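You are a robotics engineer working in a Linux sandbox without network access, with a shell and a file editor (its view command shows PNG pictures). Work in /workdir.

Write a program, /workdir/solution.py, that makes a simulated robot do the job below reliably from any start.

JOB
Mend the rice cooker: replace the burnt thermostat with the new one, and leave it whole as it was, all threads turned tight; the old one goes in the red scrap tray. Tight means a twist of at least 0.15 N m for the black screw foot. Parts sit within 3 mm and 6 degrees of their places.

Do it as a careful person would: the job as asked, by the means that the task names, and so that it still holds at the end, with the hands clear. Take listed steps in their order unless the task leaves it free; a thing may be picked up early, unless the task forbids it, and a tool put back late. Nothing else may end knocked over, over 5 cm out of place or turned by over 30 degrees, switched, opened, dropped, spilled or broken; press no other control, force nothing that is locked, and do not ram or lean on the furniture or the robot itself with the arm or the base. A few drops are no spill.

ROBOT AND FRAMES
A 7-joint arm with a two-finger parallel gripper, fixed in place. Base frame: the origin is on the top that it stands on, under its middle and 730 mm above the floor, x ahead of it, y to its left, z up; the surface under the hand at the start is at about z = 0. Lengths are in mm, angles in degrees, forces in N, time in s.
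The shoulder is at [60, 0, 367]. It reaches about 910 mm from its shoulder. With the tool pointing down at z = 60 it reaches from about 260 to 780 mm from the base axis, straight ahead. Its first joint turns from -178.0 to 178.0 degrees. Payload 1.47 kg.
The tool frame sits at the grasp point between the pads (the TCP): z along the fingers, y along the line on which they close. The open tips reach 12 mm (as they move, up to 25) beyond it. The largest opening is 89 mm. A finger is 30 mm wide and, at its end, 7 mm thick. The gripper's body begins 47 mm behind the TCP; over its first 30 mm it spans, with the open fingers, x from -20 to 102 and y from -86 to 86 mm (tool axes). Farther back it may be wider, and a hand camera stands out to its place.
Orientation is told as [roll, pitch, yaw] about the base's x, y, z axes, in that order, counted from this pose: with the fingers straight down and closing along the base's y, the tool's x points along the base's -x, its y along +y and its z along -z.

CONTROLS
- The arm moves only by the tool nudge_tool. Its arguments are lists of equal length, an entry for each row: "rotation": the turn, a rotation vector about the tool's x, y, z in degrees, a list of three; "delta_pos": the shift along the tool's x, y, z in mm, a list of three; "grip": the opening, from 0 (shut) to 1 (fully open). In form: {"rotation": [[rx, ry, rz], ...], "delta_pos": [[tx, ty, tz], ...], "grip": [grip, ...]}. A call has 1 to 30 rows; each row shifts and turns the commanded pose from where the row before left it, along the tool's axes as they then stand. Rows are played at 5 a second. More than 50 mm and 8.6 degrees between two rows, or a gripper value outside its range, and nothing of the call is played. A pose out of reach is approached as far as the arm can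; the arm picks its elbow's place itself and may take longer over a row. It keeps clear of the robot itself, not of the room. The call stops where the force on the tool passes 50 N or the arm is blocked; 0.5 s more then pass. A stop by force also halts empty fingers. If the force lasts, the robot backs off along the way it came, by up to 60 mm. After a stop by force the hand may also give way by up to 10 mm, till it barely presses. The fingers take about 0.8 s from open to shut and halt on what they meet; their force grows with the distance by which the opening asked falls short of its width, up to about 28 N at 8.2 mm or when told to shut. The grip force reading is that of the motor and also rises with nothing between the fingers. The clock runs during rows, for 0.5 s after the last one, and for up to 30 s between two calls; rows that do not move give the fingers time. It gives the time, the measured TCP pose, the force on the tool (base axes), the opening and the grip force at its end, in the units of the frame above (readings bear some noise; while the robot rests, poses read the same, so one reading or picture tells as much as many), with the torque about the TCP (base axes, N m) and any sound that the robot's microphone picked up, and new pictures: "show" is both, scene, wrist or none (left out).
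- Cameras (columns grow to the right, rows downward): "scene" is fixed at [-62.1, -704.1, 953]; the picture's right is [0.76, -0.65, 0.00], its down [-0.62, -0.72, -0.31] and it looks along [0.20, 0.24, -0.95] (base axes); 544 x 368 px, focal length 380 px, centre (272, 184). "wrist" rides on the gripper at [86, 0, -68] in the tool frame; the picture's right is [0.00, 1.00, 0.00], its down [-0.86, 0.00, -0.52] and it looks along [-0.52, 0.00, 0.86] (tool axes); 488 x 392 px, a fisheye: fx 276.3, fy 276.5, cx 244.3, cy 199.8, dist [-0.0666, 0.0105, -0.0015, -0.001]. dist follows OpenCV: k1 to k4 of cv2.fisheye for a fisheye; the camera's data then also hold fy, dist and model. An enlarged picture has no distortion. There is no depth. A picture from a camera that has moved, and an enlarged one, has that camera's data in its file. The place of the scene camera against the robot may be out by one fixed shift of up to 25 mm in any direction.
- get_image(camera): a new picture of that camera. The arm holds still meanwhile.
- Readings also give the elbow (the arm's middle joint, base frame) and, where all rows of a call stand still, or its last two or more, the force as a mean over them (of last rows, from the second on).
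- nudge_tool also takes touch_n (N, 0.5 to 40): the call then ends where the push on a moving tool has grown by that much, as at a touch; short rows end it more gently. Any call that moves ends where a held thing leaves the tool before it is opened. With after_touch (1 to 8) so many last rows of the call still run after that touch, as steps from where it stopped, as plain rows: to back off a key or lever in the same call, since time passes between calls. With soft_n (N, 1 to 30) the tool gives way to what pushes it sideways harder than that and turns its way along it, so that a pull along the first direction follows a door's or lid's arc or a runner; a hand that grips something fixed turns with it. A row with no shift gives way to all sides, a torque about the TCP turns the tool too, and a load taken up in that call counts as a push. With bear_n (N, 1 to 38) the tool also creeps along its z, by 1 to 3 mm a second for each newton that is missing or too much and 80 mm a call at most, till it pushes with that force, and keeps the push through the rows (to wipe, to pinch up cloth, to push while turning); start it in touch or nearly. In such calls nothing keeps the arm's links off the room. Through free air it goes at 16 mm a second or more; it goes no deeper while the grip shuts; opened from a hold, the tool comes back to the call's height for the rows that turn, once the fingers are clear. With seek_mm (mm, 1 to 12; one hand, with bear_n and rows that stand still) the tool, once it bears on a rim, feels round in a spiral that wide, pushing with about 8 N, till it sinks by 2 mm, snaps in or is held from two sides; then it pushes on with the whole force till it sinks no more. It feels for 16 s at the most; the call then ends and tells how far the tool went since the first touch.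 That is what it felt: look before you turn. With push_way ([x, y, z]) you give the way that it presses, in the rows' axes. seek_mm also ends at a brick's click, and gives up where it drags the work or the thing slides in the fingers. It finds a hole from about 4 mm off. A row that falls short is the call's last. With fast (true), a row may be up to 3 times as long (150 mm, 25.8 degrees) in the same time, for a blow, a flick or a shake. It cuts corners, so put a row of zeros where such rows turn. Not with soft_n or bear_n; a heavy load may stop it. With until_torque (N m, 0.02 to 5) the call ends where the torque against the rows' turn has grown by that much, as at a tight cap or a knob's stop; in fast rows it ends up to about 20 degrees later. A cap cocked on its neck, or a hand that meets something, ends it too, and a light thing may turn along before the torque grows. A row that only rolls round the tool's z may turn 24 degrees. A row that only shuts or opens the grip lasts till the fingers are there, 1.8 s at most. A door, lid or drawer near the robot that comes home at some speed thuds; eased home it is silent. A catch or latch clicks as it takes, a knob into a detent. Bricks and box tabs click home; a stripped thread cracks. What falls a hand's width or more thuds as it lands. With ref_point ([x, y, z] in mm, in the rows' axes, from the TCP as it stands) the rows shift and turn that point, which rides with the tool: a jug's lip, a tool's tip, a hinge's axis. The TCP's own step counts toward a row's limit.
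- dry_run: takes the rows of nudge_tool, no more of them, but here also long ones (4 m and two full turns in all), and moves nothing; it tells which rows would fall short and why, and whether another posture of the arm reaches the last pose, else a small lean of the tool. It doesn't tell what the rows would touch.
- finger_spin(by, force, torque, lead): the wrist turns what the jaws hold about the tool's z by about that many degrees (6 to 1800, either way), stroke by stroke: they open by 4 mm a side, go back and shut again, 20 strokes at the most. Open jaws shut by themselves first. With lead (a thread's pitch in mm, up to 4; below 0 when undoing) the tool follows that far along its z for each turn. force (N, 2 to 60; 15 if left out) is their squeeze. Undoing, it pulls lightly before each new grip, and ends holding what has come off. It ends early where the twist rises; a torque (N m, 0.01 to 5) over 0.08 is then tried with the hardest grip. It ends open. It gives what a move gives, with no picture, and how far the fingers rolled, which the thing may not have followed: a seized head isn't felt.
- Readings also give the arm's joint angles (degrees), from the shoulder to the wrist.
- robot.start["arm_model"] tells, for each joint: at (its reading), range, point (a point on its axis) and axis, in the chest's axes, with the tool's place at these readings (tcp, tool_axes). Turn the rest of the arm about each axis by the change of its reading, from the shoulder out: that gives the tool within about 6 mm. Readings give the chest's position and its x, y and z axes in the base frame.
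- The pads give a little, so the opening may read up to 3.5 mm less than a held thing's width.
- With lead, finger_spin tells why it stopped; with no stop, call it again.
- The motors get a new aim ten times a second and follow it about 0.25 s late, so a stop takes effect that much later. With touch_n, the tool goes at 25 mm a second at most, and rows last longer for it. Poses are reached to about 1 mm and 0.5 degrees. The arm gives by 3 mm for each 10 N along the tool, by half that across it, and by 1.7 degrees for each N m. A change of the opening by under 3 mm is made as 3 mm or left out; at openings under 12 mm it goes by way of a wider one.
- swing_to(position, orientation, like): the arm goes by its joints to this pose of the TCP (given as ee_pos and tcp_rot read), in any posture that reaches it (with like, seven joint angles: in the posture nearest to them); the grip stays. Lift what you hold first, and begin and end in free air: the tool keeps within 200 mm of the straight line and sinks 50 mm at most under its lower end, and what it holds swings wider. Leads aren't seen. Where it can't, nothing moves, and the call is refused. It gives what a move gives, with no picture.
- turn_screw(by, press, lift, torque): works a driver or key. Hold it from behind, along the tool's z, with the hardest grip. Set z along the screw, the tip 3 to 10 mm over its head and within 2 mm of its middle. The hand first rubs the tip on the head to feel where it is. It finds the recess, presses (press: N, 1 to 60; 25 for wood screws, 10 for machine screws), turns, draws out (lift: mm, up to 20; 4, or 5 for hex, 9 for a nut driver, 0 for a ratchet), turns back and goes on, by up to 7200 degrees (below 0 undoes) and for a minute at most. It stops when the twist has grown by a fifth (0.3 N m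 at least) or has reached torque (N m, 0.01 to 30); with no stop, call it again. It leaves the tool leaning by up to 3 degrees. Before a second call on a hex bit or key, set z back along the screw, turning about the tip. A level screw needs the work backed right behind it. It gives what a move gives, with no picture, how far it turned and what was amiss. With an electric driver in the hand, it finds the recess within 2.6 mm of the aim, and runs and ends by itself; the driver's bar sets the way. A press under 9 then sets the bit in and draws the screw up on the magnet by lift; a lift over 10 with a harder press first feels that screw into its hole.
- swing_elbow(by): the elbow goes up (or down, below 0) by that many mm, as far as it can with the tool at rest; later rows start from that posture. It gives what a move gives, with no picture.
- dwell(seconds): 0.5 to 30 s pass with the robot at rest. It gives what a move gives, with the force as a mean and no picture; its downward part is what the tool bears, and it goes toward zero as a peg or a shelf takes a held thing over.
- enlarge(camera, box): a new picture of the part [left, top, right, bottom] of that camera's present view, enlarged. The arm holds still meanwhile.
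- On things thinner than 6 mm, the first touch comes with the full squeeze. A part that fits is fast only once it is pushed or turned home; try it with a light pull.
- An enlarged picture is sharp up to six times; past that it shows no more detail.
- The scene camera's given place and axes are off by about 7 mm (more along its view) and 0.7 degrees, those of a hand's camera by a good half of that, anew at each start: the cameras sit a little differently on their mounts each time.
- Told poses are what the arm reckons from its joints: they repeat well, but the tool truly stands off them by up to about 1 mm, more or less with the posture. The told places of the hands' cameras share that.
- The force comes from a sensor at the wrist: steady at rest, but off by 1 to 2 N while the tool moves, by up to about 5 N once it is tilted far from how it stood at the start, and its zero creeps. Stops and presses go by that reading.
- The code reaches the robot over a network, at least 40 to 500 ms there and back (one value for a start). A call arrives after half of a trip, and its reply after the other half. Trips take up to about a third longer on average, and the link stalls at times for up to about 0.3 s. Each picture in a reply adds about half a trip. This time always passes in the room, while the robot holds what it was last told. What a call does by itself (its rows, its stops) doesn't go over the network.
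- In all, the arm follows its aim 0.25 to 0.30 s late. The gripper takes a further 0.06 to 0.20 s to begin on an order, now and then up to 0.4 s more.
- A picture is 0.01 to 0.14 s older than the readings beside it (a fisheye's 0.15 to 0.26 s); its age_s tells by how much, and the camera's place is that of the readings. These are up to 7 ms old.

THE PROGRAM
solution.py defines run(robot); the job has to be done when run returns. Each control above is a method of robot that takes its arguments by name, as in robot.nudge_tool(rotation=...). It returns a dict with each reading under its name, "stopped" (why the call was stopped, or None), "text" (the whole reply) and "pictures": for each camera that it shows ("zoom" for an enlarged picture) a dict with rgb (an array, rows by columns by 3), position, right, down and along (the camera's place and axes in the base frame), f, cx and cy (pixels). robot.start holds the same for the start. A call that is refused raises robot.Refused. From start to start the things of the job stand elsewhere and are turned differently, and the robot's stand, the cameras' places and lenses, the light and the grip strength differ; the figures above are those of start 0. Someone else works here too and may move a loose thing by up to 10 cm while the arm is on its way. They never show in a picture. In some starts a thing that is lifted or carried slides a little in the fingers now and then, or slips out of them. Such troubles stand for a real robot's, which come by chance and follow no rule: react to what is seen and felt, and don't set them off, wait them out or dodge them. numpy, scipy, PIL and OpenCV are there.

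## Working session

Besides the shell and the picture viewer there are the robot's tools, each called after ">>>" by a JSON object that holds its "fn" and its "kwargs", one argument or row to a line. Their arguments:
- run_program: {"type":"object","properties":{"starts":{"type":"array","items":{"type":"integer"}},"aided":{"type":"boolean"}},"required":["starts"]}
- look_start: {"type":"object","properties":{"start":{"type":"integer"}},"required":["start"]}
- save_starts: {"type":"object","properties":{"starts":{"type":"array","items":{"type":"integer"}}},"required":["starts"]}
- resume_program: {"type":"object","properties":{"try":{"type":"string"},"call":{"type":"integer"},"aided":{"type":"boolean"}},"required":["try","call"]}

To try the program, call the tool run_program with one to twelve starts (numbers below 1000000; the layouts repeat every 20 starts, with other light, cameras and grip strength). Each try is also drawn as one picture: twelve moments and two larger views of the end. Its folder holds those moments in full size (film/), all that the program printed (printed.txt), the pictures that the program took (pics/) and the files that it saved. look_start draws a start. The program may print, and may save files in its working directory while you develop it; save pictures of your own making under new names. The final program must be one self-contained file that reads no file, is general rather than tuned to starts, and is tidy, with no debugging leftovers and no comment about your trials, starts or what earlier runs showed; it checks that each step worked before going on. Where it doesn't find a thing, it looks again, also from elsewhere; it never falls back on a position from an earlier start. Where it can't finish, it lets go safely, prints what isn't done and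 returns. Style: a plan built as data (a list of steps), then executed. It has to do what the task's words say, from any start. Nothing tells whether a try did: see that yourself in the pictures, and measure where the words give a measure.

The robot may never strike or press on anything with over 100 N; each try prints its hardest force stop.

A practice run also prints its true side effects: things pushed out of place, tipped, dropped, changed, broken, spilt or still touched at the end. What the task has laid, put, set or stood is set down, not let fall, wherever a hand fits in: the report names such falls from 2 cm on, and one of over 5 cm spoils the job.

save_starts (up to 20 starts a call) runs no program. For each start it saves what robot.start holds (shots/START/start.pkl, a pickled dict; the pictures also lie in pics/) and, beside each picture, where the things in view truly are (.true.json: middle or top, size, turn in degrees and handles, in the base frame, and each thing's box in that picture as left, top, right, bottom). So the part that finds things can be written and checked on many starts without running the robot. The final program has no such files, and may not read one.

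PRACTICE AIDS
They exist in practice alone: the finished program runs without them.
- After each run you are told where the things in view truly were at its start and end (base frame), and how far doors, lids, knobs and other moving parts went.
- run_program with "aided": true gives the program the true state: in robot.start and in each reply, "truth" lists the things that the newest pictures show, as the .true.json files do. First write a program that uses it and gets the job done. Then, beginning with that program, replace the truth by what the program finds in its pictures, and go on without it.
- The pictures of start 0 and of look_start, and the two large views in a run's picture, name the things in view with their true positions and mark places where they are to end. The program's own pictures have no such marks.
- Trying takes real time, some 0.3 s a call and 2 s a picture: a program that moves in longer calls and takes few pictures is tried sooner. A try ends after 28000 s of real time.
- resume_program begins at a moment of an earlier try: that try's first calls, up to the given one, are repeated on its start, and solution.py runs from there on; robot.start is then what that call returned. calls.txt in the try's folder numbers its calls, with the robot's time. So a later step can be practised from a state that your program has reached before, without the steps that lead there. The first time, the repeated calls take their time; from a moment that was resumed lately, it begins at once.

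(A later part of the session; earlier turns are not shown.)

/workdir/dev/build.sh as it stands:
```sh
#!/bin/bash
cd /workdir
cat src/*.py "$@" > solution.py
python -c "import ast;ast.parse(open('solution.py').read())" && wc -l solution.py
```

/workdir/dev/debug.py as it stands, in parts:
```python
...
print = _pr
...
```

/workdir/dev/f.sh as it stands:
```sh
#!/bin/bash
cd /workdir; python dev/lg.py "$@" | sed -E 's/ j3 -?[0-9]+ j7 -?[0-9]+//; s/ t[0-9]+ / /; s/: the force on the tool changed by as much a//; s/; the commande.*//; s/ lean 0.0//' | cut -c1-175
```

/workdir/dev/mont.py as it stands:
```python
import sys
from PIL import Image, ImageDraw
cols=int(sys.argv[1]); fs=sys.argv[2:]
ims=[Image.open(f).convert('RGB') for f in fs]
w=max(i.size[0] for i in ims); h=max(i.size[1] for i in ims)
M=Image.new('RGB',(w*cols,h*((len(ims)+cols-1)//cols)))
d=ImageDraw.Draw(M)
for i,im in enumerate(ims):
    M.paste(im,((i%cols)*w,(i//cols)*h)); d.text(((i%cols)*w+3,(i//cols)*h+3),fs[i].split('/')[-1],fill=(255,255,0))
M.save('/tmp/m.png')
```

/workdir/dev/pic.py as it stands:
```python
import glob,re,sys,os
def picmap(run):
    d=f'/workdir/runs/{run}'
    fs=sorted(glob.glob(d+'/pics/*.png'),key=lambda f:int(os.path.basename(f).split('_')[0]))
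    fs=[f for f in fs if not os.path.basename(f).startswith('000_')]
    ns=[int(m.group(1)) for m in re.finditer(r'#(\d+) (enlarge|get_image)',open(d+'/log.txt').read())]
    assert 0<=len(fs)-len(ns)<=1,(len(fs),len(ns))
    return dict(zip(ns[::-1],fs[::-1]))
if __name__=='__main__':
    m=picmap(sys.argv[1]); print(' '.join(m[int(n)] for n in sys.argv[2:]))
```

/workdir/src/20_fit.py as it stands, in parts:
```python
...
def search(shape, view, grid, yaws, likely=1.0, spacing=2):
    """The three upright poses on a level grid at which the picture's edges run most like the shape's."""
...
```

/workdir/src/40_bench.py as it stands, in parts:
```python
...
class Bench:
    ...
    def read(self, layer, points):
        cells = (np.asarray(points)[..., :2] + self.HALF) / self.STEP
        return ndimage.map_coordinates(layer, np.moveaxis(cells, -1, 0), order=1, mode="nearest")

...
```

```bash
cd /workdir && sed -n '/> insert/,$p' runs/023_start122/log.txt | sed -E 's/: the force on the tool.*//; s/ j3 -?[0-9]+ j7 -?[0-9]+//; s/ lean 0.0//; s/hold \[.*world//' | awk 'NR<=32 || !/^   #/ || /left the/' | cut -c1-165
```

```text
 > insert ['bridge']
   #37 enlarge [92, 55, 416, 379]
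  COOKER [266.82 -230.14 89.00] yaw 0.5 shares [0.1, 0.85]
   #38 nudge n5 t479 p[266.1 -230.8 137.3] r[-0.1 0.1 -90.1] F[0.0 -0.1 -0.4] Tz0.02 w18.1 g27.5   
   #39 nudge n5 t480 p[267.4 -230.0 137.4] r[-0.1 0.1 -90.6] F[0.2 -0.1 -0.4] Tz0.01 w18.1 g28.1   
   #40 nudge n5 t482 p[267.2 -231.1 137.2] r[0.3 0.0 -90.6] F[0.0 -0.2 -0.3] Tz0.01 w18.1 g27.8   
   #41 nudge n13 t484 p[266.7 -230.5 130.9] r[0.3 0.0 -90.6] F[-0.2 0.1 0.2] Tz0.02 w18.1 g27.5 {'touch_n': 3.0} stopped in row 7
   #42 nudge n8 t485 p[266.6 -230.3 130.6] r[0.3 0.0 -90.6] F[-0.2 0.1 0.2] Tz0.02 w18.1 g28.1 {'touch_n': 3.0} stopped in row 3
   #43 enlarge [132, 131, 375, 374]
  HOLD bridge #43 share 0.80  [266.70 -230.13 103.43] yaw 89.9 lean 1.1 TRUE [267.0, -231.0, 108.0] z0 103.0 yaw 90.0 tilt 0
   #44 nudge n2 t503 p[267.0 -229.7 126.5] r[-0.5 -0.1 -88.8] F[0.1 -0.4 5.1] Tz-0.36 w18.1 g27.9 {'bear_n': 6, 'seek_mm': 3.5}  
   #45 nudge n1 t504 p[267.1 -229.7 126.6] r[-0.6 0.0 -88.8] F[6.4 1.4 1.7] Tz-0.33 w18.1 g28.0   
 > release []
   #46 nudge n1 t505 p[267.0 -229.6 126.5] r[-0.6 0.0 -88.9] F[0.5 -0.3 0.3] Tz0.02 w31.8 g0.1   
   #47 nudge n1 t506 p[264.5 -229.7 147.3] r[-0.7 -0.1 -88.4] F[0.2 -0.2 -0.3] Tz0.02 w31.8 g0.1   
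   #48 nudge n1 t507 p[264.7 -229.7 147.3] r[-0.8 -0.1 -88.4] F[0.2 -0.2 -0.0] Tz0.01 w8.1 g0.0   
   #49 nudge n17 t510 p[264.9 -230.0 133.6] r[-0.8 -0.1 -88.4] F[-0.1 -0.1 0.8] Tz0.02 w8.1 g0.1 {'touch_n': 3.0} stopped in row 12
   #50 nudge n7 t511 p[264.9 -230.1 133.5] r[-0.8 -0.1 -88.4] F[-0.1 -0.1 1.1] Tz0.01 w8.1 g0.1 {'touch_n': 3.0} stopped in row 3
   #51 nudge n2 t512 p[265.0 -230.2 133.4] r[-0.7 -0.1 -88.4] F[-0.5 0.3 2.6] Tz0.01 w8.1 g0.1   
   #52 nudge n2 t513 p[265.0 -230.2 133.3] r[-0.7 -0.1 -88.4] F[-1.3 1.2 5.4] Tz-0.02 w8.1 g0.0   
   #53 nudge n2 t514 p[264.9 -230.4 133.2] r[-0.7 -0.2 -88.4] F[-0.7 1.2 7.4] Tz-0.02 w8.1 g0.0   
   #54 nudge n2 t515 p[265.2 -230.5 133.2] r[-0.7 -0.2 -88.5] F[-2.3 0.5 9.8] Tz-0.05 w8.1 g0.0   
   #55 nudge n2 t516 p[265.3 -230.5 133.1] r[-0.7 -0.2 -88.6] F[-3.1 1.3 12.8] Tz-0.07 w8.1 g0.2   
   #56 nudge n2 t517 p[265.3 -230.3 132.0] r[-0.7 -0.1 -88.4] F[-3.1 5.1 16.6] Tz-0.04 w8.1 g0.0   heard: snap
   #57 nudge n1 t518 p[264.8 -230.2 132.5] r[-0.7 -0.1 -88.4] F[0.7 -0.6 1.1] Tz0.02 w8.1 g0.3   
   #58 nudge n2 t519 p[264.5 -229.8 189.8] r[0.1 -0.1 -88.3] F[0.1 -0.2 -0.1] Tz0.01 w8.1 g0.0   
   #59 nudge n25 t525 p[267.4 -230.0 190.3] r[-0.1 -0.1 90.8] F[-0.1 -0.2 0.1] Tz0.02 w8.1 g0.1   
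   #60 enlarge [116, 50, 389, 324]
  COOKER [266.81 -230.22 89.00] yaw 0.6 shares [0.07, 0.92]
   #61 enlarge [160, 94, 345, 279]
  SEE in_cooker bridge #61 share 0.84 red 0.60 ok [266.86 -230.44 99.32] yaw 90.7 lean 0.2 TRUE [267.0, -230.0, 103.0] z0 99.0 yaw 90.0 tilt 0
  SEATED True [-0.22 -0.04 0.32] yaw 0.1 lean 0.2
!! clip True 2
  SEE sight new #65 share 0.93 red -0.00 ok [411.37 -354.82 0.00] yaw 13.6 TRUE [411.0, -354.0, 14.0] z0 0.0 yaw -77.0 tilt 0
      alts new 0.93 new-lying 0.30 new-inv 0.56
 > turn_over ['new thermostat']
  TURNPLACE [316.81 -505.22 0.00] yaw 46.9 roll -110 clear [38, 35]
 > pick ['new thermostat']
  HOLD new #76 share 0.88  [316.25 -504.27 36.21] yaw -13.3 lean 0.6 TRUE [317.0, -504.0, 50.0] z0 36.0 yaw -104.0 tilt 1
 > release []
  SEE sight new #86 share 0.85 red 0.16 ok [316.82 -504.38 0.00] yaw -13.3 TRUE [317.0, -504.0, 14.0] z0 0.0 yaw -104.0 tilt 0
      alts new 0.85 new-lying 0.31 new-inv 0.51
 > turn_over ['new thermostat']
  TURNPLACE [316.81 -505.22 0.00] yaw 46.9 roll -110 clear [38, 35]
   #93 nudge n4 t574 p[324.8 -495.2 78.8] r[-0.2 -29.9 -133.1] F[-0.2 -0.0 -0.1] Tz0.02 w27.8 g0.0  stopped in row 1: the held thing left the tool; the commande 
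!! TROUBLE tip ('new thermostat', False) it slipped out of the fingers
 > recover []
  COOKER [267.21 -230.14 89.00] yaw 0.6 shares [0.07, 0.92]
  SEE in_cooker new #100 share 0.55 red 0.61 NO [267.29 -230.36 64.28] yaw 130.3 lean 0.4 TRUE [279.0, -455.0, 14.0] z0 0.0 yaw -128.0 tilt 0
 > hunt ['new thermostat']
  SEE sight new #104 share 0.85 red 0.01 ok [278.83 -455.74 0.00] yaw -37.6 TRUE [279.0, -455.0, 14.0] z0 0.0 yaw -128.0 tilt 0
      alts new 0.85 new-lying 0.36 new-inv 0.61
  SEE sight new #108 share 0.94 red -0.00 ok [279.23 -454.95 0.00] yaw -37.5 TRUE [279.0, -455.0, 14.0] z0 0.0 yaw -128.0 tilt 0
      alts new 0.94 new-lying 0.35 new-inv 0.44
 > turn_over ['new thermostat']
  TURNPLACE [317.21 -505.14 0.00] yaw 47.0 roll -110 clear [38, 35]
 > pick ['new thermostat']
  HOLD new #116 share 0.96  [317.20 -505.99 34.50] yaw -72.8 lean 0.3 TRUE [317.0, -506.0, 48.0] z0 35.0 yaw -163.0 tilt 0
 > release []
  SEE sight new #126 share 0.92 red -0.02 ok [316.96 -505.98 0.00] yaw -72.9 TRUE [317.0, -506.0, 14.0] z0 0.0 yaw -163.0 tilt 0
      alts new 0.92 new-lying 0.33 new-inv 0.45
 > turn_over ['new thermostat']
  TURNPLACE [317.21 -505.14 0.00] yaw 47.0 roll -110 clear [38, 35]
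 > release []
  SEE sight new-lying #147 share 0.77 red 0.01 ok [314.64 -508.04 0.00] yaw -133.1 TRUE [314.0, -509.0, 20.0] z0 -7.0 yaw 137.0 tilt 90
      alts new 0.26 new-lying 0.77 new-inv 0.32
!! new thermostat seen as new-lying
 > turn_over ['new thermostat']
  TURNPLACE [317.21 -505.14 0.00] yaw 47.0 roll -110 clear [38, 43]
 > pick ['new thermostat']
  HOLD new-lying #156 share 0.84  [317.59 -504.49 34.34] yaw 46.8 lean 0.7 TRUE [319.0, -502.0, 55.0] z0 27.0 yaw -44.0 tilt 91
 > release []
  SEE sight new-lying #166 share 0.59 red 0.10 ok [311.84 -502.87 0.00] yaw 49.4 TRUE [314.0, -501.0, 20.0] z0 -9.0 yaw -42.0 tilt 89
      alts new 0.34 new-lying 0.59 new-inv 0.32
!! new thermostat seen as new-lying
 > turn_over ['new thermostat']
  TURNPLACE [317.21 -505.14 0.00] yaw 47.0 roll -110 clear [38, 43]
 > release []
  SEE sight new #185 share 0.86 red 0.07 ok [305.03 -510.93 0.00] yaw 6.5 TRUE [305.0, -511.0, 14.0] z0 0.0 yaw 6.0 tilt 0
      alts new 0.86 new-lying 0.38 new-inv 0.52
  SEE sight new #190 share 0.91 red -0.00 ok [305.23 -511.34 0.00] yaw 6.5 TRUE [305.0, -511.0, 14.0] z0 0.0 yaw 6.0 tilt 0
      alts new 0.91 new-lying 0.41 new-inv 0.47
!! new thermostat seen as new
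```

```bash
cd /workdir && dev/build.sh dev/debug.py
```

```text
1726 solution.py
```

>>> {"fn": "run_program", "kwargs": {
  "starts": [133,137,138,142,124,125,126,127,128,129,130,131],
  "aided": true
}}

```text
start 133: the program ran to its end; ended at 1061 s after 650 calls; force stops 0; side effects: none; picture: runs/024_start133/film.png
truly, at the start (base frame, mm): new thermostat middle [601.0, 93.0, 14.0], turned 26.0 degrees; cream base shell middle [530.0, 267.0, 107.0], turned 0.0 degrees; black screw foot middle [530.0, 327.0, 121.0], turned 0.0 degrees; black screw foot middle [582.0, 237.0, 121.0], turned 0.0 degrees; black screw foot middle [478.0, 237.0, 121.0], turned 0.0 degrees; scrap tray top [718.0, 102.0, 4.0], turned 23.0 degrees
truly, at the end (base frame, mm): cream base shell middle [531.0, 267.0, 107.0], turned 0.0 degrees; black screw foot middle [530.0, 327.0, 122.0], turned -130.0 degrees; black screw foot middle [582.0, 237.0, 122.0], turned -161.0 degrees; black screw foot middle [478.0, 237.0, 122.0], turned -135.0 degrees; burnt thermostat middle [717.0, 102.0, 18.0], turned -67.0 degrees; scrap tray top [718.0, 102.0, 4.0], turned 23.0 degrees; red scrap tray middle [718.0, 102.0, 13.0], turned 23.0 degrees
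The rice cooker is mended.
cpu 14

start 137: the program ran to its end; ended at 1198 s after 784 calls; force stops 0; side effects: none; picture: runs/024_start137/film.png
truly, at the start (base frame, mm): new thermostat middle [63.0, -666.0, 14.0], turned 174.0 degrees; cream base shell middle [267.0, -380.0, 107.0], turned -90.0 degrees; black screw foot middle [327.0, -380.0, 121.0], turned -90.0 degrees; black screw foot middle [237.0, -432.0, 121.0], turned -90.0 degrees; black screw foot middle [237.0, -328.0, 121.0], turned -90.0 degrees; scrap tray top [355.0, -536.0, 4.0], turned 36.0 degrees
truly, at the end (base frame, mm): cream base shell middle [267.0, -380.0, 107.0], turned -90.0 degrees; black screw foot middle [327.0, -380.0, 122.0], turned 19.0 degrees; black screw foot middle [237.0, -432.0, 122.0], turned -144.0 degrees; black screw foot middle [237.0, -328.0, 122.0], turned -168.0 degrees; burnt thermostat middle [354.0, -536.0, 18.0], turned -53.0 degrees; scrap tray top [355.0, -536.0, 4.0], turned 36.0 degrees; red scrap tray middle [355.0, -536.0, 13.0], turned 36.0 degrees; rice cooker leaflet middle [566.0, -479.0, 133.0], turned -86.0 degrees
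take_off foot 1: it slipped out of the fingers
screw_on foot 1: it slipped out of the fingers
screw_on foot 1: the hand can't get at it
The rice cooker is mended.
cpu 24

start 138: the program ran to its end; ended at 997 s after 651 calls; force stops 0; side effects: none; picture: runs/024_start138/film.png
truly, at the start (base frame, mm): new thermostat middle [64.0, -416.0, 14.0], turned -151.0 degrees; cream base shell middle [267.0, -230.0, 107.0], turned -90.0 degrees; black screw foot middle [327.0, -230.0, 121.0], turned -90.0 degrees; black screw foot middle [237.0, -282.0, 121.0], turned -90.0 degrees; black screw foot middle [237.0, -178.0, 121.0], turned -90.0 degrees; scrap tray top [238.0, -541.0, 4.0], turned -20.0 degrees
truly, at the end (base frame, mm): cream base shell middle [268.0, -231.0, 107.0], turned -90.0 degrees; black screw foot middle [237.0, -282.0, 122.0], turned 59.0 degrees; black screw foot middle [237.0, -178.0, 121.0], turned -144.0 degrees; burnt thermostat middle [237.0, -539.0, 18.0], turned -110.0 degrees; scrap tray top [238.0, -541.0, 4.0], turned -20.0 degrees; red scrap tray middle [238.0, -541.0, 13.0], turned -20.0 degrees; rice cooker leaflet middle [530.0, -401.0, 133.0], turned -102.0 degrees
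put_in new thermostat: it slipped out of the fingers
The rice cooker is mended.
cpu 17

start 142: the program ran to its end; ended at 1079 s after 669 calls; force stops 1, the hardest at 62 N; side effects: none; picture: runs/024_start142/film.png
truly, at the start (base frame, mm): new thermostat middle [411.0, -354.0, 14.0], turned -77.0 degrees; cream base shell middle [267.0, -230.0, 107.0], turned -90.0 degrees; metal bridge middle [267.0, -230.0, 103.0], turned -90.0 degrees; black screw foot middle [327.0, -230.0, 121.0], turned -90.0 degrees; black screw foot middle [237.0, -282.0, 121.0], turned -90.0 degrees; black screw foot middle [237.0, -178.0, 121.0], turned -90.0 degrees; scrap tray top [231.0, -591.0, 4.0], turned -8.0 degrees; rice cooker leaflet middle [572.0, -369.0, 133.0], turned -92.0 degrees; large yellow transformer middle [413.0, 48.0, 27.0], turned 90.0 degrees; black round capacitor middle [359.0, 48.0, 22.0], turned -90.0 degrees
truly, at the end (base frame, mm): cream base shell middle [267.0, -231.0, 107.0], turned -90.0 degrees; black screw foot middle [327.0, -230.0, 122.0], turned 31.0 degrees; black screw foot middle [237.0, -282.0, 121.0], turned 107.0 degrees; black screw foot middle [237.0, -178.0, 122.0], turned -148.0 degrees; burnt thermostat middle [230.0, -590.0, 18.0], turned -98.0 degrees; scrap tray top [231.0, -591.0, 4.0], turned -8.0 degrees; red scrap tray middle [231.0, -591.0, 13.0], turned -8.0 degrees
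The rice cooker is mended.
cpu 15

start 124: the program ran to its end; ended at 1018 s after 624 calls; force stops 0; side effects: none; picture: runs/024_start124/film.png
truly, at the start (base frame, mm): new thermostat middle [134.0, -578.0, 14.0], turned -134.0 degrees; cream base shell middle [267.0, -330.0, 107.0], turned -90.0 degrees; black screw foot middle [327.0, -330.0, 121.0], turned -90.0 degrees; black screw foot middle [237.0, -382.0, 121.0], turned -90.0 degrees; black screw foot middle [237.0, -278.0, 121.0], turned -90.0 degrees; scrap tray top [280.0, -543.0, 4.0], turned -19.0 degrees; green round capacitor middle [251.0, -52.0, 25.0], turned 90.0 degrees; short white header middle [197.0, -52.0, 18.0], turned -90.0 degrees; red scrap tray middle [280.0, -543.0, 13.0], turned -19.0 degrees; black round capacitor middle [359.0, -52.0, 22.0], turned -90.0 degrees
truly, at the end (base frame, mm): cream base shell middle [268.0, -330.0, 107.0], turned -90.0 degrees; black screw foot middle [327.0, -330.0, 122.0], turned 104.0 degrees; black screw foot middle [237.0, -382.0, 122.0], turned 82.0 degrees; black screw foot middle [237.0, -278.0, 122.0], turned -171.0 degrees; burnt thermostat middle [279.0, -543.0, 18.0], turned -108.0 degrees; scrap tray top [280.0, -543.0, 4.0], turned -19.0 degrees; rice cooker leaflet middle [547.0, -513.0, 133.0], turned -98.0 degrees; red scrap tray middle [280.0, -543.0, 13.0], turned -19.0 degrees
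The rice cooker is mended.
cpu 15

start 125: the program ran to its end; ended at 1148 s after 642 calls; force stops 0; side effects: none; picture: runs/024_start125/film.png
truly, at the start (base frame, mm): new thermostat middle [191.0, -554.0, 14.0], turned 142.0 degrees; cream base shell middle [217.0, -280.0, 107.0], turned -90.0 degrees; black screw foot middle [277.0, -280.0, 121.0], turned -90.0 degrees; black screw foot middle [187.0, -332.0, 121.0], turned -90.0 degrees; black screw foot middle [187.0, -228.0, 121.0], turned -90.0 degrees; scrap tray top [80.0, -435.0, 4.0], turned 58.0 degrees; rice cooker leaflet middle [452.0, -485.0, 133.0], turned -92.0 degrees; red scrap tray middle [80.0, -435.0, 13.0], turned 58.0 degrees
truly, at the end (base frame, mm): cream base shell middle [217.0, -281.0, 107.0], turned -90.0 degrees; black screw foot middle [277.0, -280.0, 122.0], turned 83.0 degrees; black screw foot middle [187.0, -332.0, 122.0], turned 57.0 degrees; black screw foot middle [187.0, -228.0, 122.0], turned -143.0 degrees; burnt thermostat middle [79.0, -436.0, 18.0], turned -32.0 degrees; scrap tray top [80.0, -435.0, 4.0], turned 58.0 degrees; red scrap tray middle [80.0, -435.0, 13.0], turned 58.0 degrees; rice cooker leaflet middle [452.0, -485.0, 133.0], turned -92.0 degrees
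The rice cooker is mended.
cpu 16

start 126: the program ran to its end; ended at 607 s after 386 calls; force stops 0; side effects: none; picture: runs/024_start126/film.png
truly, at the start (base frame, mm): new thermostat middle [130.0, -515.0, 14.0], turned -5.0 degrees; cream base shell middle [267.0, -380.0, 107.0], turned -90.0 degrees; black screw foot middle [327.0, -380.0, 121.0], turned -90.0 degrees; black screw foot middle [237.0, -432.0, 121.0], turned -90.0 degrees; black screw foot middle [237.0, -328.0, 121.0], turned -90.0 degrees; scrap tray top [107.0, -722.0, 4.0], turned -5.0 degrees
truly, at the end (base frame, mm): new thermostat middle [130.0, -515.0, 14.0], turned -5.0 degrees; coil spring middle [338.0, -570.0, 6.0], turned -75.0 degrees; cream base shell middle [27.0, -382.0, 19.0], turned -119.0 degrees; metal bridge middle [267.0, -580.0, 5.0], turned -100.0 degrees; black screw foot middle [158.0, -591.0, 10.0], turned -144.0 degrees; black screw foot middle [397.0, -240.0, 10.0], turned 118.0 degrees; black screw foot middle [46.0, -530.0, 10.0], turned -64.0 degrees; burnt thermostat middle [245.0, -402.0, 86.0], turned -122.0 degrees; scrap tray top [107.0, -722.0, 4.0], turned -5.0 degrees; red scrap tray middle [107.0, -722.0, 13.0], turned -5.0 degrees
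scrap burnt thermostat: it slipped out of the fingers
scrap burnt thermostat: the hand can't get at it
scrap burnt thermostat: the hand can't get at it
scrap burnt thermostat: the hand can't get at it
scrap burnt thermostat: the hand can't get at it
scrap burnt thermostat: the hand can't get at it
scrap burnt thermostat: the hand can't get at it
Not done: scrap burnt thermostat; put_in new thermostat; put_in spring; clip_on bridge; put_in shell; screw_on foot 1; screw_on foot 2; screw_on foot 3; scrap burnt thermostat
cpu 19

start 127: the program ran to its end; ended at 972 s after 629 calls; force stops 0; side effects: none; picture: runs/024_start127/film.png
truly, at the start (base frame, mm): new thermostat middle [271.0, -550.0, 14.0], turned -48.0 degrees; cream base shell middle [217.0, -380.0, 107.0], turned -90.0 degrees; black screw foot middle [277.0, -380.0, 121.0], turned -90.0 degrees; black screw foot middle [187.0, -432.0, 121.0], turned -90.0 degrees; black screw foot middle [187.0, -328.0, 121.0], turned -90.0 degrees; scrap tray top [104.0, -657.0, 4.0], turned 13.0 degrees; large yellow transformer middle [363.0, -102.0, 27.0], turned 90.0 degrees; black round capacitor middle [309.0, -102.0, 22.0], turned -90.0 degrees; green round capacitor middle [201.0, -102.0, 25.0], turned 90.0 degrees; finned heat sink middle [365.0, -34.0, 28.0], turned -90.0 degrees; large brown capacitor middle [255.0, -34.0, 32.0], turned 0.0 degrees; yellow block capacitor middle [309.0, -34.0, 22.0], turned 0.0 degrees; short white header middle [147.0, -102.0, 18.0], turned -90.0 degrees; small teal transformer middle [201.0, -34.0, 22.0], turned -90.0 degrees; black round capacitor middle [147.0, -34.0, 22.0], turned 0.0 degrees
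truly, at the end (base frame, mm): cream base shell middle [217.0, -380.0, 107.0], turned -90.0 degrees; black screw foot middle [277.0, -380.0, 122.0], turned 66.0 degrees; black screw foot middle [187.0, -432.0, 121.0], turned -138.0 degrees; black screw foot middle [187.0, -328.0, 122.0], turned 135.0 degrees; burnt thermostat middle [94.0, -659.0, 18.0], turned -77.0 degrees; scrap tray top [104.0, -657.0, 4.0], turned 13.0 degrees; red scrap tray middle [104.0, -657.0, 13.0], turned 13.0 degrees; rice cooker leaflet middle [447.0, -578.0, 133.0], turned -92.0 degrees
The rice cooker is mended.
cpu 15

start 128: the program ran to its end; ended at 1021 s after 654 calls; force stops 0; side effects: none; picture: runs/024_start128/film.png
truly, at the start (base frame, mm): new thermostat middle [282.0, -475.0, 14.0], turned 19.0 degrees; cream base shell middle [217.0, -280.0, 107.0], turned -90.0 degrees; metal bridge middle [217.0, -280.0, 103.0], turned -90.0 degrees; black screw foot middle [277.0, -280.0, 121.0], turned -90.0 degrees; black screw foot middle [187.0, -332.0, 121.0], turned -90.0 degrees; black screw foot middle [187.0, -228.0, 121.0], turned -90.0 degrees; scrap tray top [91.0, -484.0, 4.0], turned -93.0 degrees; rice cooker leaflet middle [475.0, -342.0, 133.0], turned -103.0 degrees; red scrap tray middle [91.0, -484.0, 13.0], turned -93.0 degrees
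truly, at the end (base frame, mm): cream base shell middle [218.0, -281.0, 107.0], turned -90.0 degrees; black screw foot middle [277.0, -280.0, 122.0], turned 154.0 degrees; black screw foot middle [187.0, -332.0, 122.0], turned 119.0 degrees; black screw foot middle [187.0, -228.0, 122.0], turned 121.0 degrees; burnt thermostat middle [93.0, -484.0, 18.0], turned 177.0 degrees; scrap tray top [91.0, -484.0, 4.0], turned -93.0 degrees; red scrap tray middle [91.0, -484.0, 13.0], turned -93.0 degrees; rice cooker leaflet middle [475.0, -342.0, 133.0], turned -103.0 degrees
clip_on bridge: the fingers didn't close on it
The rice cooker is mended.
cpu 19

start 129: the program ran to its end; ended at 1102 s after 632 calls; force stops 0; side effects: none; picture: runs/024_start129/film.png
truly, at the start (base frame, mm): new thermostat middle [112.0, -662.0, 14.0], turned 66.0 degrees; cream base shell middle [267.0, -330.0, 107.0], turned -90.0 degrees; black screw foot middle [327.0, -330.0, 121.0], turned -90.0 degrees; black screw foot middle [237.0, -382.0, 121.0], turned -90.0 degrees; black screw foot middle [237.0, -278.0, 121.0], turned -90.0 degrees; scrap tray top [166.0, -512.0, 4.0], turned -42.0 degrees; black round capacitor middle [359.0, -52.0, 22.0], turned -90.0 degrees; large yellow transformer middle [413.0, -52.0, 27.0], turned 90.0 degrees; green round capacitor middle [251.0, -52.0, 25.0], turned 90.0 degrees; large brown capacitor middle [305.0, 16.0, 32.0], turned 0.0 degrees; short white header middle [197.0, -52.0, 18.0], turned -90.0 degrees
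truly, at the end (base frame, mm): cream base shell middle [268.0, -330.0, 107.0], turned -90.0 degrees; black screw foot middle [327.0, -330.0, 122.0], turned 66.0 degrees; black screw foot middle [237.0, -382.0, 122.0], turned 91.0 degrees; black screw foot middle [237.0, -278.0, 122.0], turned 146.0 degrees; burnt thermostat middle [168.0, -512.0, 18.0], turned -132.0 degrees; scrap tray top [166.0, -512.0, 4.0], turned -42.0 degrees; red scrap tray middle [166.0, -512.0, 13.0], turned -42.0 degrees; rice cooker leaflet middle [535.0, -459.0, 133.0], turned -86.0 degrees
The rice cooker is mended.
cpu 14

start 130: the program ran to its end; ended at 997 s after 640 calls; force stops 0; side effects: none; picture: runs/024_start130/film.png
truly, at the start (base frame, mm): new thermostat middle [683.0, 102.0, 14.0], turned 88.0 degrees; cream base shell middle [480.0, 217.0, 107.0], turned 0.0 degrees; black screw foot middle [480.0, 277.0, 121.0], turned 0.0 degrees; black screw foot middle [532.0, 187.0, 121.0], turned 0.0 degrees; black screw foot middle [428.0, 187.0, 121.0], turned 0.0 degrees; scrap tray top [677.0, 227.0, 4.0], turned 41.0 degrees; green round capacitor middle [202.0, 201.0, 25.0], turned 180.0 degrees; short white header middle [202.0, 147.0, 18.0], turned 0.0 degrees; rice cooker leaflet middle [630.0, 428.0, 133.0], turned -3.0 degrees; black round capacitor middle [202.0, 309.0, 22.0], turned 0.0 degrees; large yellow transformer middle [202.0, 363.0, 27.0], turned 180.0 degrees; large brown capacitor middle [134.0, 255.0, 32.0], turned 90.0 degrees; red scrap tray middle [677.0, 227.0, 13.0], turned 41.0 degrees; small teal transformer middle [134.0, 201.0, 22.0], turned 0.0 degrees; black round capacitor middle [134.0, 147.0, 22.0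], turned 90.0 degrees
truly, at the end (base frame, mm): cream base shell middle [480.0, 218.0, 107.0], turned 0.0 degrees; black screw foot middle [480.0, 277.0, 122.0], turned -6.0 degrees; black screw foot middle [532.0, 187.0, 122.0], turned 38.0 degrees; black screw foot middle [428.0, 187.0, 122.0], turned 76.0 degrees; burnt thermostat middle [677.0, 228.0, 18.0], turned -48.0 degrees; scrap tray top [677.0, 227.0, 4.0], turned 41.0 degrees; red scrap tray middle [677.0, 227.0, 13.0], turned 41.0 degrees; rice cooker leaflet middle [630.0, 428.0, 133.0], turned -3.0 degrees
The rice cooker is mended.
cpu 15

start 131: the program ran to its end; ended at 1135 s after 650 calls; force stops 0; side effects: none; picture: runs/024_start131/film.png
truly, at the start (base frame, mm): new thermostat middle [382.0, 35.0, 14.0], turned 142.0 degrees; cream base shell middle [592.0, 214.0, 107.0], turned -135.0 degrees; black screw foot middle [634.0, 172.0, 121.0], turned -135.0 degrees; black screw foot middle [534.0, 199.0, 121.0], turned -135.0 degrees; black screw foot middle [607.0, 272.0, 121.0], turned -135.0 degrees; scrap tray top [561.0, 40.0, 4.0], turned 130.0 degrees
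truly, at the end (base frame, mm): cream base shell middle [592.0, 214.0, 107.0], turned -135.0 degrees; metal bridge middle [592.0, 214.0, 103.0], turned -135.0 degrees; black screw foot middle [634.0, 172.0, 121.0], turned 100.0 degrees; black screw foot middle [534.0, 199.0, 121.0], turned 156.0 degrees; black screw foot middle [607.0, 272.0, 122.0], turned -169.0 degrees; burnt thermostat middle [560.0, 39.0, 18.0], turned -141.0 degrees; scrap tray top [561.0, 40.0, 4.0], turned 130.0 degrees; red scrap tray middle [561.0, 40.0, 13.0], turned 130.0 degrees; rice cooker leaflet middle [709.0, -72.0, 133.0], turned -132.0 degrees
The rice cooker is mended.
cpu 15
```

```bash
cd /workdir && cl() { sed -E 's/: the force on the tool changed.*//; s/ j3 -?[0-9]+ j7 -?[0-9]+//; s/ lean 0.0//; s/hold \[.*world//; s/; the commande//' | cut -c1-170; }; echo 126; grep -B14 -A26 -m1 "slipped" runs/024_start126/log.txt | cl; echo 142; grep -B8 -A6 -E "passe|50 N|force on the tool (rose|pass)|stopped in row [0-9]+: (the force [^o]|the arm|force)" runs/024_start142/log.txt | cl | head -40; grep -oE "stopped in row [0-9]+: .*" runs/024_start142/log.txt | sed -E 's/row [0-9]+//' | cut -c1-50 | sort | uniq -c
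```

```text
126
   #286 nudge n5 t490 p[337.4 -568.9 189.9] r[0.0 -0.1 90.3] F[-0.1 -0.1 -0.9] Tz0.01 w38.0 g0.1   
   #287 nudge n8 t492 p[266.8 -379.3 190.2] r[0.0 -0.1 89.8] F[-0.1 0.5 -0.2] Tz0.02 w38.0 g0.1   
   #288 enlarge [109, 55, 379, 324]
  COOKER [267.40 -380.00 89.00] yaw -0.4 shares [0.08, 0.92]
   #289 enlarge [198, 127, 289, 218]
  SEE in_cooker burnt #289 share 0.86 red 0.37 ok [267.49 -380.25 64.13] yaw 89.3 lean 0.3 TRUE [267.0, -380.0, 78.0] z0 64.0 yaw -90.0 tilt 0
 > pick ['burnt thermostat']
   #290 nudge n1 t494 p[266.9 -379.5 190.2] r[0.0 -0.1 89.8] F[0.1 0.1 -0.3] Tz0.02 w51.2 g0.0   
   #291 nudge n7 t496 p[267.1 -380.5 117.2] r[0.0 -0.1 89.7] F[0.1 0.3 -0.4] Tz0.02 w51.2 g0.2   
   #292 nudge n5 t498 p[266.8 -380.1 98.8] r[0.0 -0.1 89.7] F[0.1 0.1 -0.2] Tz0.01 w51.2 g0.1 {'touch_n': 3.0}  
   #293 nudge n1 t499 p[266.9 -380.1 99.0] r[0.0 -0.1 89.7] F[0.2 0.1 0.1] Tz0.01 w39.6 g27.9   
   #294 nudge n4 t501 p[267.0 -380.2 114.4] r[0.0 -0.1 89.8] F[0.1 0.2 -1.0] Tz0.02 w39.6 g27.5   
   #295 nudge n2 t502 p[267.0 -380.3 190.5] r[0.0 -0.1 89.7] F[0.3 0.1 -0.4] Tz0.01 w28.0 g0.1  stopped in row 2: the held thing left the tool 
   #296 nudge n4 t504 p[267.1 -380.3 190.4] r[0.0 -0.1 89.7] F[0.2 0.0 -0.3] Tz0.01 w28.0 g0.1   
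!! scrap burnt thermostat: it slipped out of the fingers
 > recover []
   #297 nudge n1 t504 p[267.1 -380.3 190.4] r[0.0 -0.1 89.7] F[0.2 0.0 -0.5] Tz0.01 w28.0 g0.1   
   #298 nudge n1 t506 p[267.1 -380.3 190.4] r[0.0 -0.1 89.7] F[0.2 0.1 -0.3] Tz0.01 w37.2 g0.0   
   #299 nudge n1 t507 p[266.9 -380.0 191.4] r[0.0 -0.1 89.7] F[0.2 0.3 -0.4] Tz0.02 w37.2 g0.0   
 > scrap ['burnt thermostat']
   #300 nudge n11 t510 p[120.6 -666.1 190.3] r[-0.2 0.0 75.4] F[-0.0 -0.3 -0.1] Tz0.01 w37.2 g0.0   
   #301 enlarge [154, 0, 338, 184]
  SEE sight tray #301 share 0.99 red 1.10 ok [107.10 -721.65 0.00] yaw 175.0 TRUE [107.0, -722.0, 4.0] z0 0 yaw -5.0 tilt None
   #302 enlarge [173, 17, 314, 158]
  SEE sight new-lying #302 share 0.39 red 0.88 NO [130.35 -754.79 4.00] yaw 84.3 TRUE [130.0, -515.0, 14.0] z0 0.0 yaw -5.0 tilt 0
      alts burnt 0.25 new-lying 0.39 new-inv 0.29
   #303 nudge n11 t514 p[266.7 -380.0 190.6] r[0.0 0.3 89.7] F[0.2 0.6 -0.2] Tz0.01 w37.2 g0.0   
   #304 enlarge [109, 57, 378, 325]
  COOKER [267.43 -380.10 89.00] yaw -0.5 shares [0.09, 0.91]
   #305 enlarge [198, 129, 288, 219]
  SEE in_cooker burnt #305 share 0.29 red 0.06 NO [267.56 -380.28 63.40] yaw 91.5 lean 0.3 TRUE [245.0, -402.0, 86.0] z0 72.0 yaw -122.0 tilt 0
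 > hunt ['burnt thermostat']
   #306 nudge n4 t517 p[267.3 -379.6 331.1] r[0.1 0.1 89.7] F[0.1 0.3 0.1] Tz0.01 w37.2 g0.1   
   #307 nudge n6 t518 p[267.5 -380.6 330.4] r[0.1 0.0 118.6] F[0.0 0.1 -0.2] Tz0.01 w37.2 g0.0   
   #308 get_image 
   #309 enlarge [324, 0, 408, 84]
  SEE sight burnt #309 share 0.26 red 0.03 NO [166.20 -589.20 0.00] yaw 95.2 TRUE [245.0, -402.0, 86.0] z0 72.0 yaw -122.0 tilt 0
      alts burnt 0.26 new-lying 0.34 new-inv 0.22
   #310 enlarge [357, 62, 441, 146]
  SEE sight burnt #310 share 0.28 red 0.00 NO [53.49 -520.56 0.00] yaw 103.3 TRUE [245.0, -402.0, 86.0] z0 72.0 yaw -122.0 tilt 0
      alts burnt 0.28 new-lying 0.31 new-inv 0.28
142
  COOKER [267.55 -231.04 89.00] yaw -0.1 shares [1.0, 0.21]
   #580 nudge n5 t947 p[237.1 -283.0 153.0] r[0.2 0.2 -94.8] F[0.7 -0.7 0.3] Tz0.0 w28.0 g27.9   
   #581 nudge n5 t949 p[236.9 -283.8 153.3] r[-0.1 -0.2 -94.8] F[0.6 -0.7 0.4] Tz0.0 w28.0 g27.8   
   #582 nudge n5 t950 p[237.5 -283.6 152.7] r[-0.1 -0.2 -94.8] F[0.6 -0.5 0.3] Tz0.0 w28.0 g27.9   
   #583 nudge n14 t952 p[237.9 -283.0 148.2] r[-0.1 -0.2 -94.9] F[0.6 -0.7 0.4] Tz-0.01 w28.0 g27.6 {'touch_n': 3.0} stopped in row 5
   #584 nudge n11 t953 p[237.9 -283.1 148.3] r[-0.1 -0.2 -94.8] F[0.2 -0.6 1.0] Tz-0.01 w28.0 g27.9 {'touch_n': 3.0} stopped in row 2
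   #585 enlarge [195, 208, 302, 315]
  HOLD foot #585 share 0.81  [237.97 -282.44 121.29] yaw 25.0 lean 0.3 TRUE [238.0, -283.0, 131.0] z0 121.0 yaw 124.0 tilt 0
   #586 nudge n2 t959 p[236.8 -284.5 137.5] r[-0.7 1.7 -94.4] F[0.1 -0.6 6.1] Tz0.02 w26.4 g27.8 {'bear_n': 6, 'seek_mm': 3.5} stopped in row 2: the force on the tool pas
   #587 nudge n1 t960 p[236.8 -284.5 137.5] r[-0.7 1.8 -94.4] F[-3.1 4.1 11.2] Tz0.01 w26.4 g28.1   
   #588 nudge n12 t961 p[236.9 -284.0 137.8] r[-0.5 1.6 -96.0] F[-3.8 3.6 6.9] Tz-0.02 w26.4 g27.7 {'until_torque': 0.15} stopped in row 2: the torque grew by the amount 
   #589 nudge n3 t962 p[236.8 -284.0 137.8] r[-0.3 1.6 -96.1] F[5.6 -3.4 -10.4] Tz-0.03 w26.4 g28.0   
   #590 nudge n1 t963 p[236.9 -284.0 137.8] r[-0.3 1.8 -96.0] F[0.6 2.5 3.2] Tz-0.02 w26.4 g28.1   
 > screw_home ['foot 3']
   #591 nudge n12 t964 p[236.7 -283.7 137.8] r[-0.4 1.6 -102.8] F[0.2 1.7 3.6] Tz0.01 w26.4 g28.2 {'until_torque': 0.14} stopped in row 2: the torque grew by the amount a
      1 stopped in : it sank and bears again, or is held f
     28 stopped in : the force on the tool changed by as m
      1 stopped in : the force on the tool passed its limi
     12 stopped in : the torque grew by the amount asked; 
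```

```bash
cd /workdir && python - <<'EOF'
import glob,re
for f in sorted(glob.glob('runs/024_*/log.txt')+glob.glob('runs/019_*/log.txt')):
    L=open(f).read().splitlines()
    for i,l in enumerate(L):
        if 'seek_mm' in l:
            p=[x for x in L[:i] if ' p[' in x][-1]; h=[x for x in L[:i] if 'HOLD' in x][-1]
            g=lambda x:[float(v) for v in re.search(r' p\[(.*?)\]',x)[1].split()]
            t=lambda x:int(re.search(r' t(\d+) ',x)[1])
            d=[round(b-a,1) for a,b in zip(g(p),g(l))]
            print(f[5:17],h.split()[1],d,t(l)-t(p),'s',re.search(r'F\[.*?\]',l)[0],re.search(r' w[\d.]+',p)[0],re.search(r' w[\d.]+',l)[0],l[l.index('3.5}')+4:][16:50])
EOF
grep -c "> start_thread" runs/024_*/log.txt runs/019_*/log.txt | awk -F: '{s+=$2} END{print s}'; grep "SEE.*ok" runs/024_start126/log.txt | tail -2 | cut -c1-150; python dev/mont.py 3 $(python dev/pic.py 024_start126 304 305 308)
```

```text
019_start112 foot [-1.5, 0.8, -3.1] 7 s F[-0.5 0.7 6.2]  w28.0  w28.0 2: it sank and bears again, or is 
019_start112 foot [-1.6, 0.5, -3.7] 5 s F[-0.2 0.7 6.2]  w26.9  w26.9 2: it sank and bears again, or is 
019_start112 foot [-1.6, 0.0, -3.5] 6 s F[-1.5 0.7 6.3]  w26.9  w26.9 2: it sank and bears again, or is 
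019_start114 foot [-0.3, 1.3, -2.4] 9 s F[-0.7 0.4 5.6]  w27.3  w27.3 2: it sank and bears again, or is 
019_start114 foot [0.2, 0.7, -4.0] 10 s F[-0.0 -0.5 6.4]  w28.1  w28.1 2: it sank and bears again, or is 
019_start115 foot [-0.6, -0.7, -2.4] 8 s F[-0.4 0.8 5.7]  w26.9  w26.9 2: it sank and bears again, or is 
019_start116 foot [-0.2, 0.4, -2.5] 6 s F[-0.0 0.9 6.1]  w28.1  w28.1 2: it sank and bears again, or is 
019_start116 foot [-0.2, 1.3, -2.6] 6 s F[-0.5 0.6 6.3]  w27.6  w27.6 2: it sank and bears again, or is 
019_start117 bridge [-0.6, 0.6, -3.2] 8 s F[0.2 1.0 5.3]  w18.0  w18.0 2: it sank and bears again, or is 
019_start120 foot [0.3, 1.3, -2.6] 7 s F[0.4 1.5 6.3]  w28.1  w27.5 2: it sank and bears again, or is 
019_start120 foot [0.6, 1.3, -3.0] 8 s F[-0.3 1.3 6.8]  w28.1  w28.1 2: it sank and bears again, or is 
019_start121 spring [4.1, 1.4, -5.2] 6 s F[0.2 0.1 5.2]  w23.1  w23.1 2: it sank and bears again, or is 
019_start121 foot [-0.5, -0.6, -2.2] 7 s F[-0.3 0.1 5.5]  w27.9  w27.6 2: it sank and bears again, or is 
019_start121 foot [-0.6, -0.7, -2.2] 8 s F[-0.4 0.9 5.7]  w27.9  w27.9 2: it sank and bears again, or is 
019_start123 foot [-1.4, -0.6, -2.4] 18 s F[-0.2 -0.3 5.7]  w26.8  w26.8 
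024_start124 spring [-0.4, -2.9, -5.5] 4 s F[0.3 -0.2 4.2]  w24.8  w24.8 2: it sank and bears again, or is 
024_start124 foot [-1.3, 1.0, -2.6] 7 s F[-0.9 0.5 5.0]  w26.9  w26.9 2: it sank and bears again, or is 
024_start124 foot [-1.2, 0.6, -2.5] 7 s F[-0.2 0.8 5.1]  w26.4  w26.4 2: it sank and bears again, or is 
024_start124 foot [-0.6, 1.0, -2.4] 7 s F[-0.1 1.2 5.9]  w26.9  w26.9 2: it sank and bears again, or is 
024_start125 foot [0.0, 1.9, -3.2] 9 s F[-0.8 2.1 5.8]  w28.0  w28.0 2: it sank and bears again, or is 
024_start125 foot [-0.1, 1.0, -2.2] 6 s F[-0.3 1.6 5.9]  w26.4  w26.4 2: it sank and bears again, or is 
024_start125 foot [-0.8, 2.2, -3.7] 6 s F[-1.3 1.1 5.5]  w28.0  w28.0 2: it sank and bears again, or is 
024_start127 foot [0.0, 1.3, -2.5] 7 s F[0.5 0.8 5.5]  w26.9  w26.9 2: it sank and bears again, or is 
024_start127 foot [-0.4, 0.8, -2.3] 6 s F[0.6 0.7 5.2]  w26.9  w26.9 2: it sank and bears again, or is 
024_start127 foot [-0.9, 1.8, -3.5] 6 s F[0.6 0.4 4.9]  w27.5  w27.5 2: it sank and bears again, or is 
024_start128 foot [-0.5, 0.8, -2.7] 7 s F[1.1 -0.2 5.5]  w26.2  w26.2 2: it sank and bears again, or is 
024_start129 spring [1.0, 1.6, -4.4] 18 s F[-0.1 0.2 5.9]  w24.5  w23.1 
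024_start129 foot [-1.2, 0.8, -3.3] 5 s F[-2.1 0.7 5.6]  w27.3  w27.3 2: it sank and bears again, or is 
024_start131 foot [-1.4, 1.6, -2.0] 18 s F[0.6 -0.2 5.4]  w27.6  w26.4 
024_start133 foot [-1.9, -1.3, -3.3] 8 s F[-1.9 -1.1 5.3]  w28.1  w28.1 2: it sank and bears again, or is 
024_start133 foot [0.0, -1.0, -2.8] 10 s F[0.1 -1.0 5.1]  w27.7  w26.5 2: it sank and bears again, or is 
024_start133 foot [-1.1, -0.7, -2.7] 5 s F[-0.8 -0.4 4.4]  w28.1  w28.1 2: it sank and bears again, or is 
024_start138 foot [-0.5, 1.3, -3.0] 6 s F[-0.4 1.2 5.4]  w27.3  w27.3 2: it sank and bears again, or is 
024_start142 bridge [-0.2, 0.8, -4.8] 18 s F[0.1 -0.9 5.6]  w18.0  w18.8 
024_start142 foot [-0.2, 1.2, -2.8] 7 s F[-0.6 1.2 6.2]  w26.4  w26.4 2: it sank and bears again, or is 
024_start142 foot [-1.1, -1.4, -10.8] 6 s F[0.1 -0.6 6.1]  w28.0  w26.4 2: the force on the tool passed it
57
  SEE sight tray #375 share 1.00 red 0.89 ok [107.13 -722.29 0.00] yaw 174.9 lean 0.0 TRUE [107.0, -722.0, 4.0] z0 0 yaw -5.0 tilt None
  SEE sight tray #381 share 0.99 red 0.91 ok [107.18 -722.28 0.00] yaw 174.9 lean 0.0 TRUE [107.0, -722.0, 4.0] z0 0 yaw -5.0 tilt None
```

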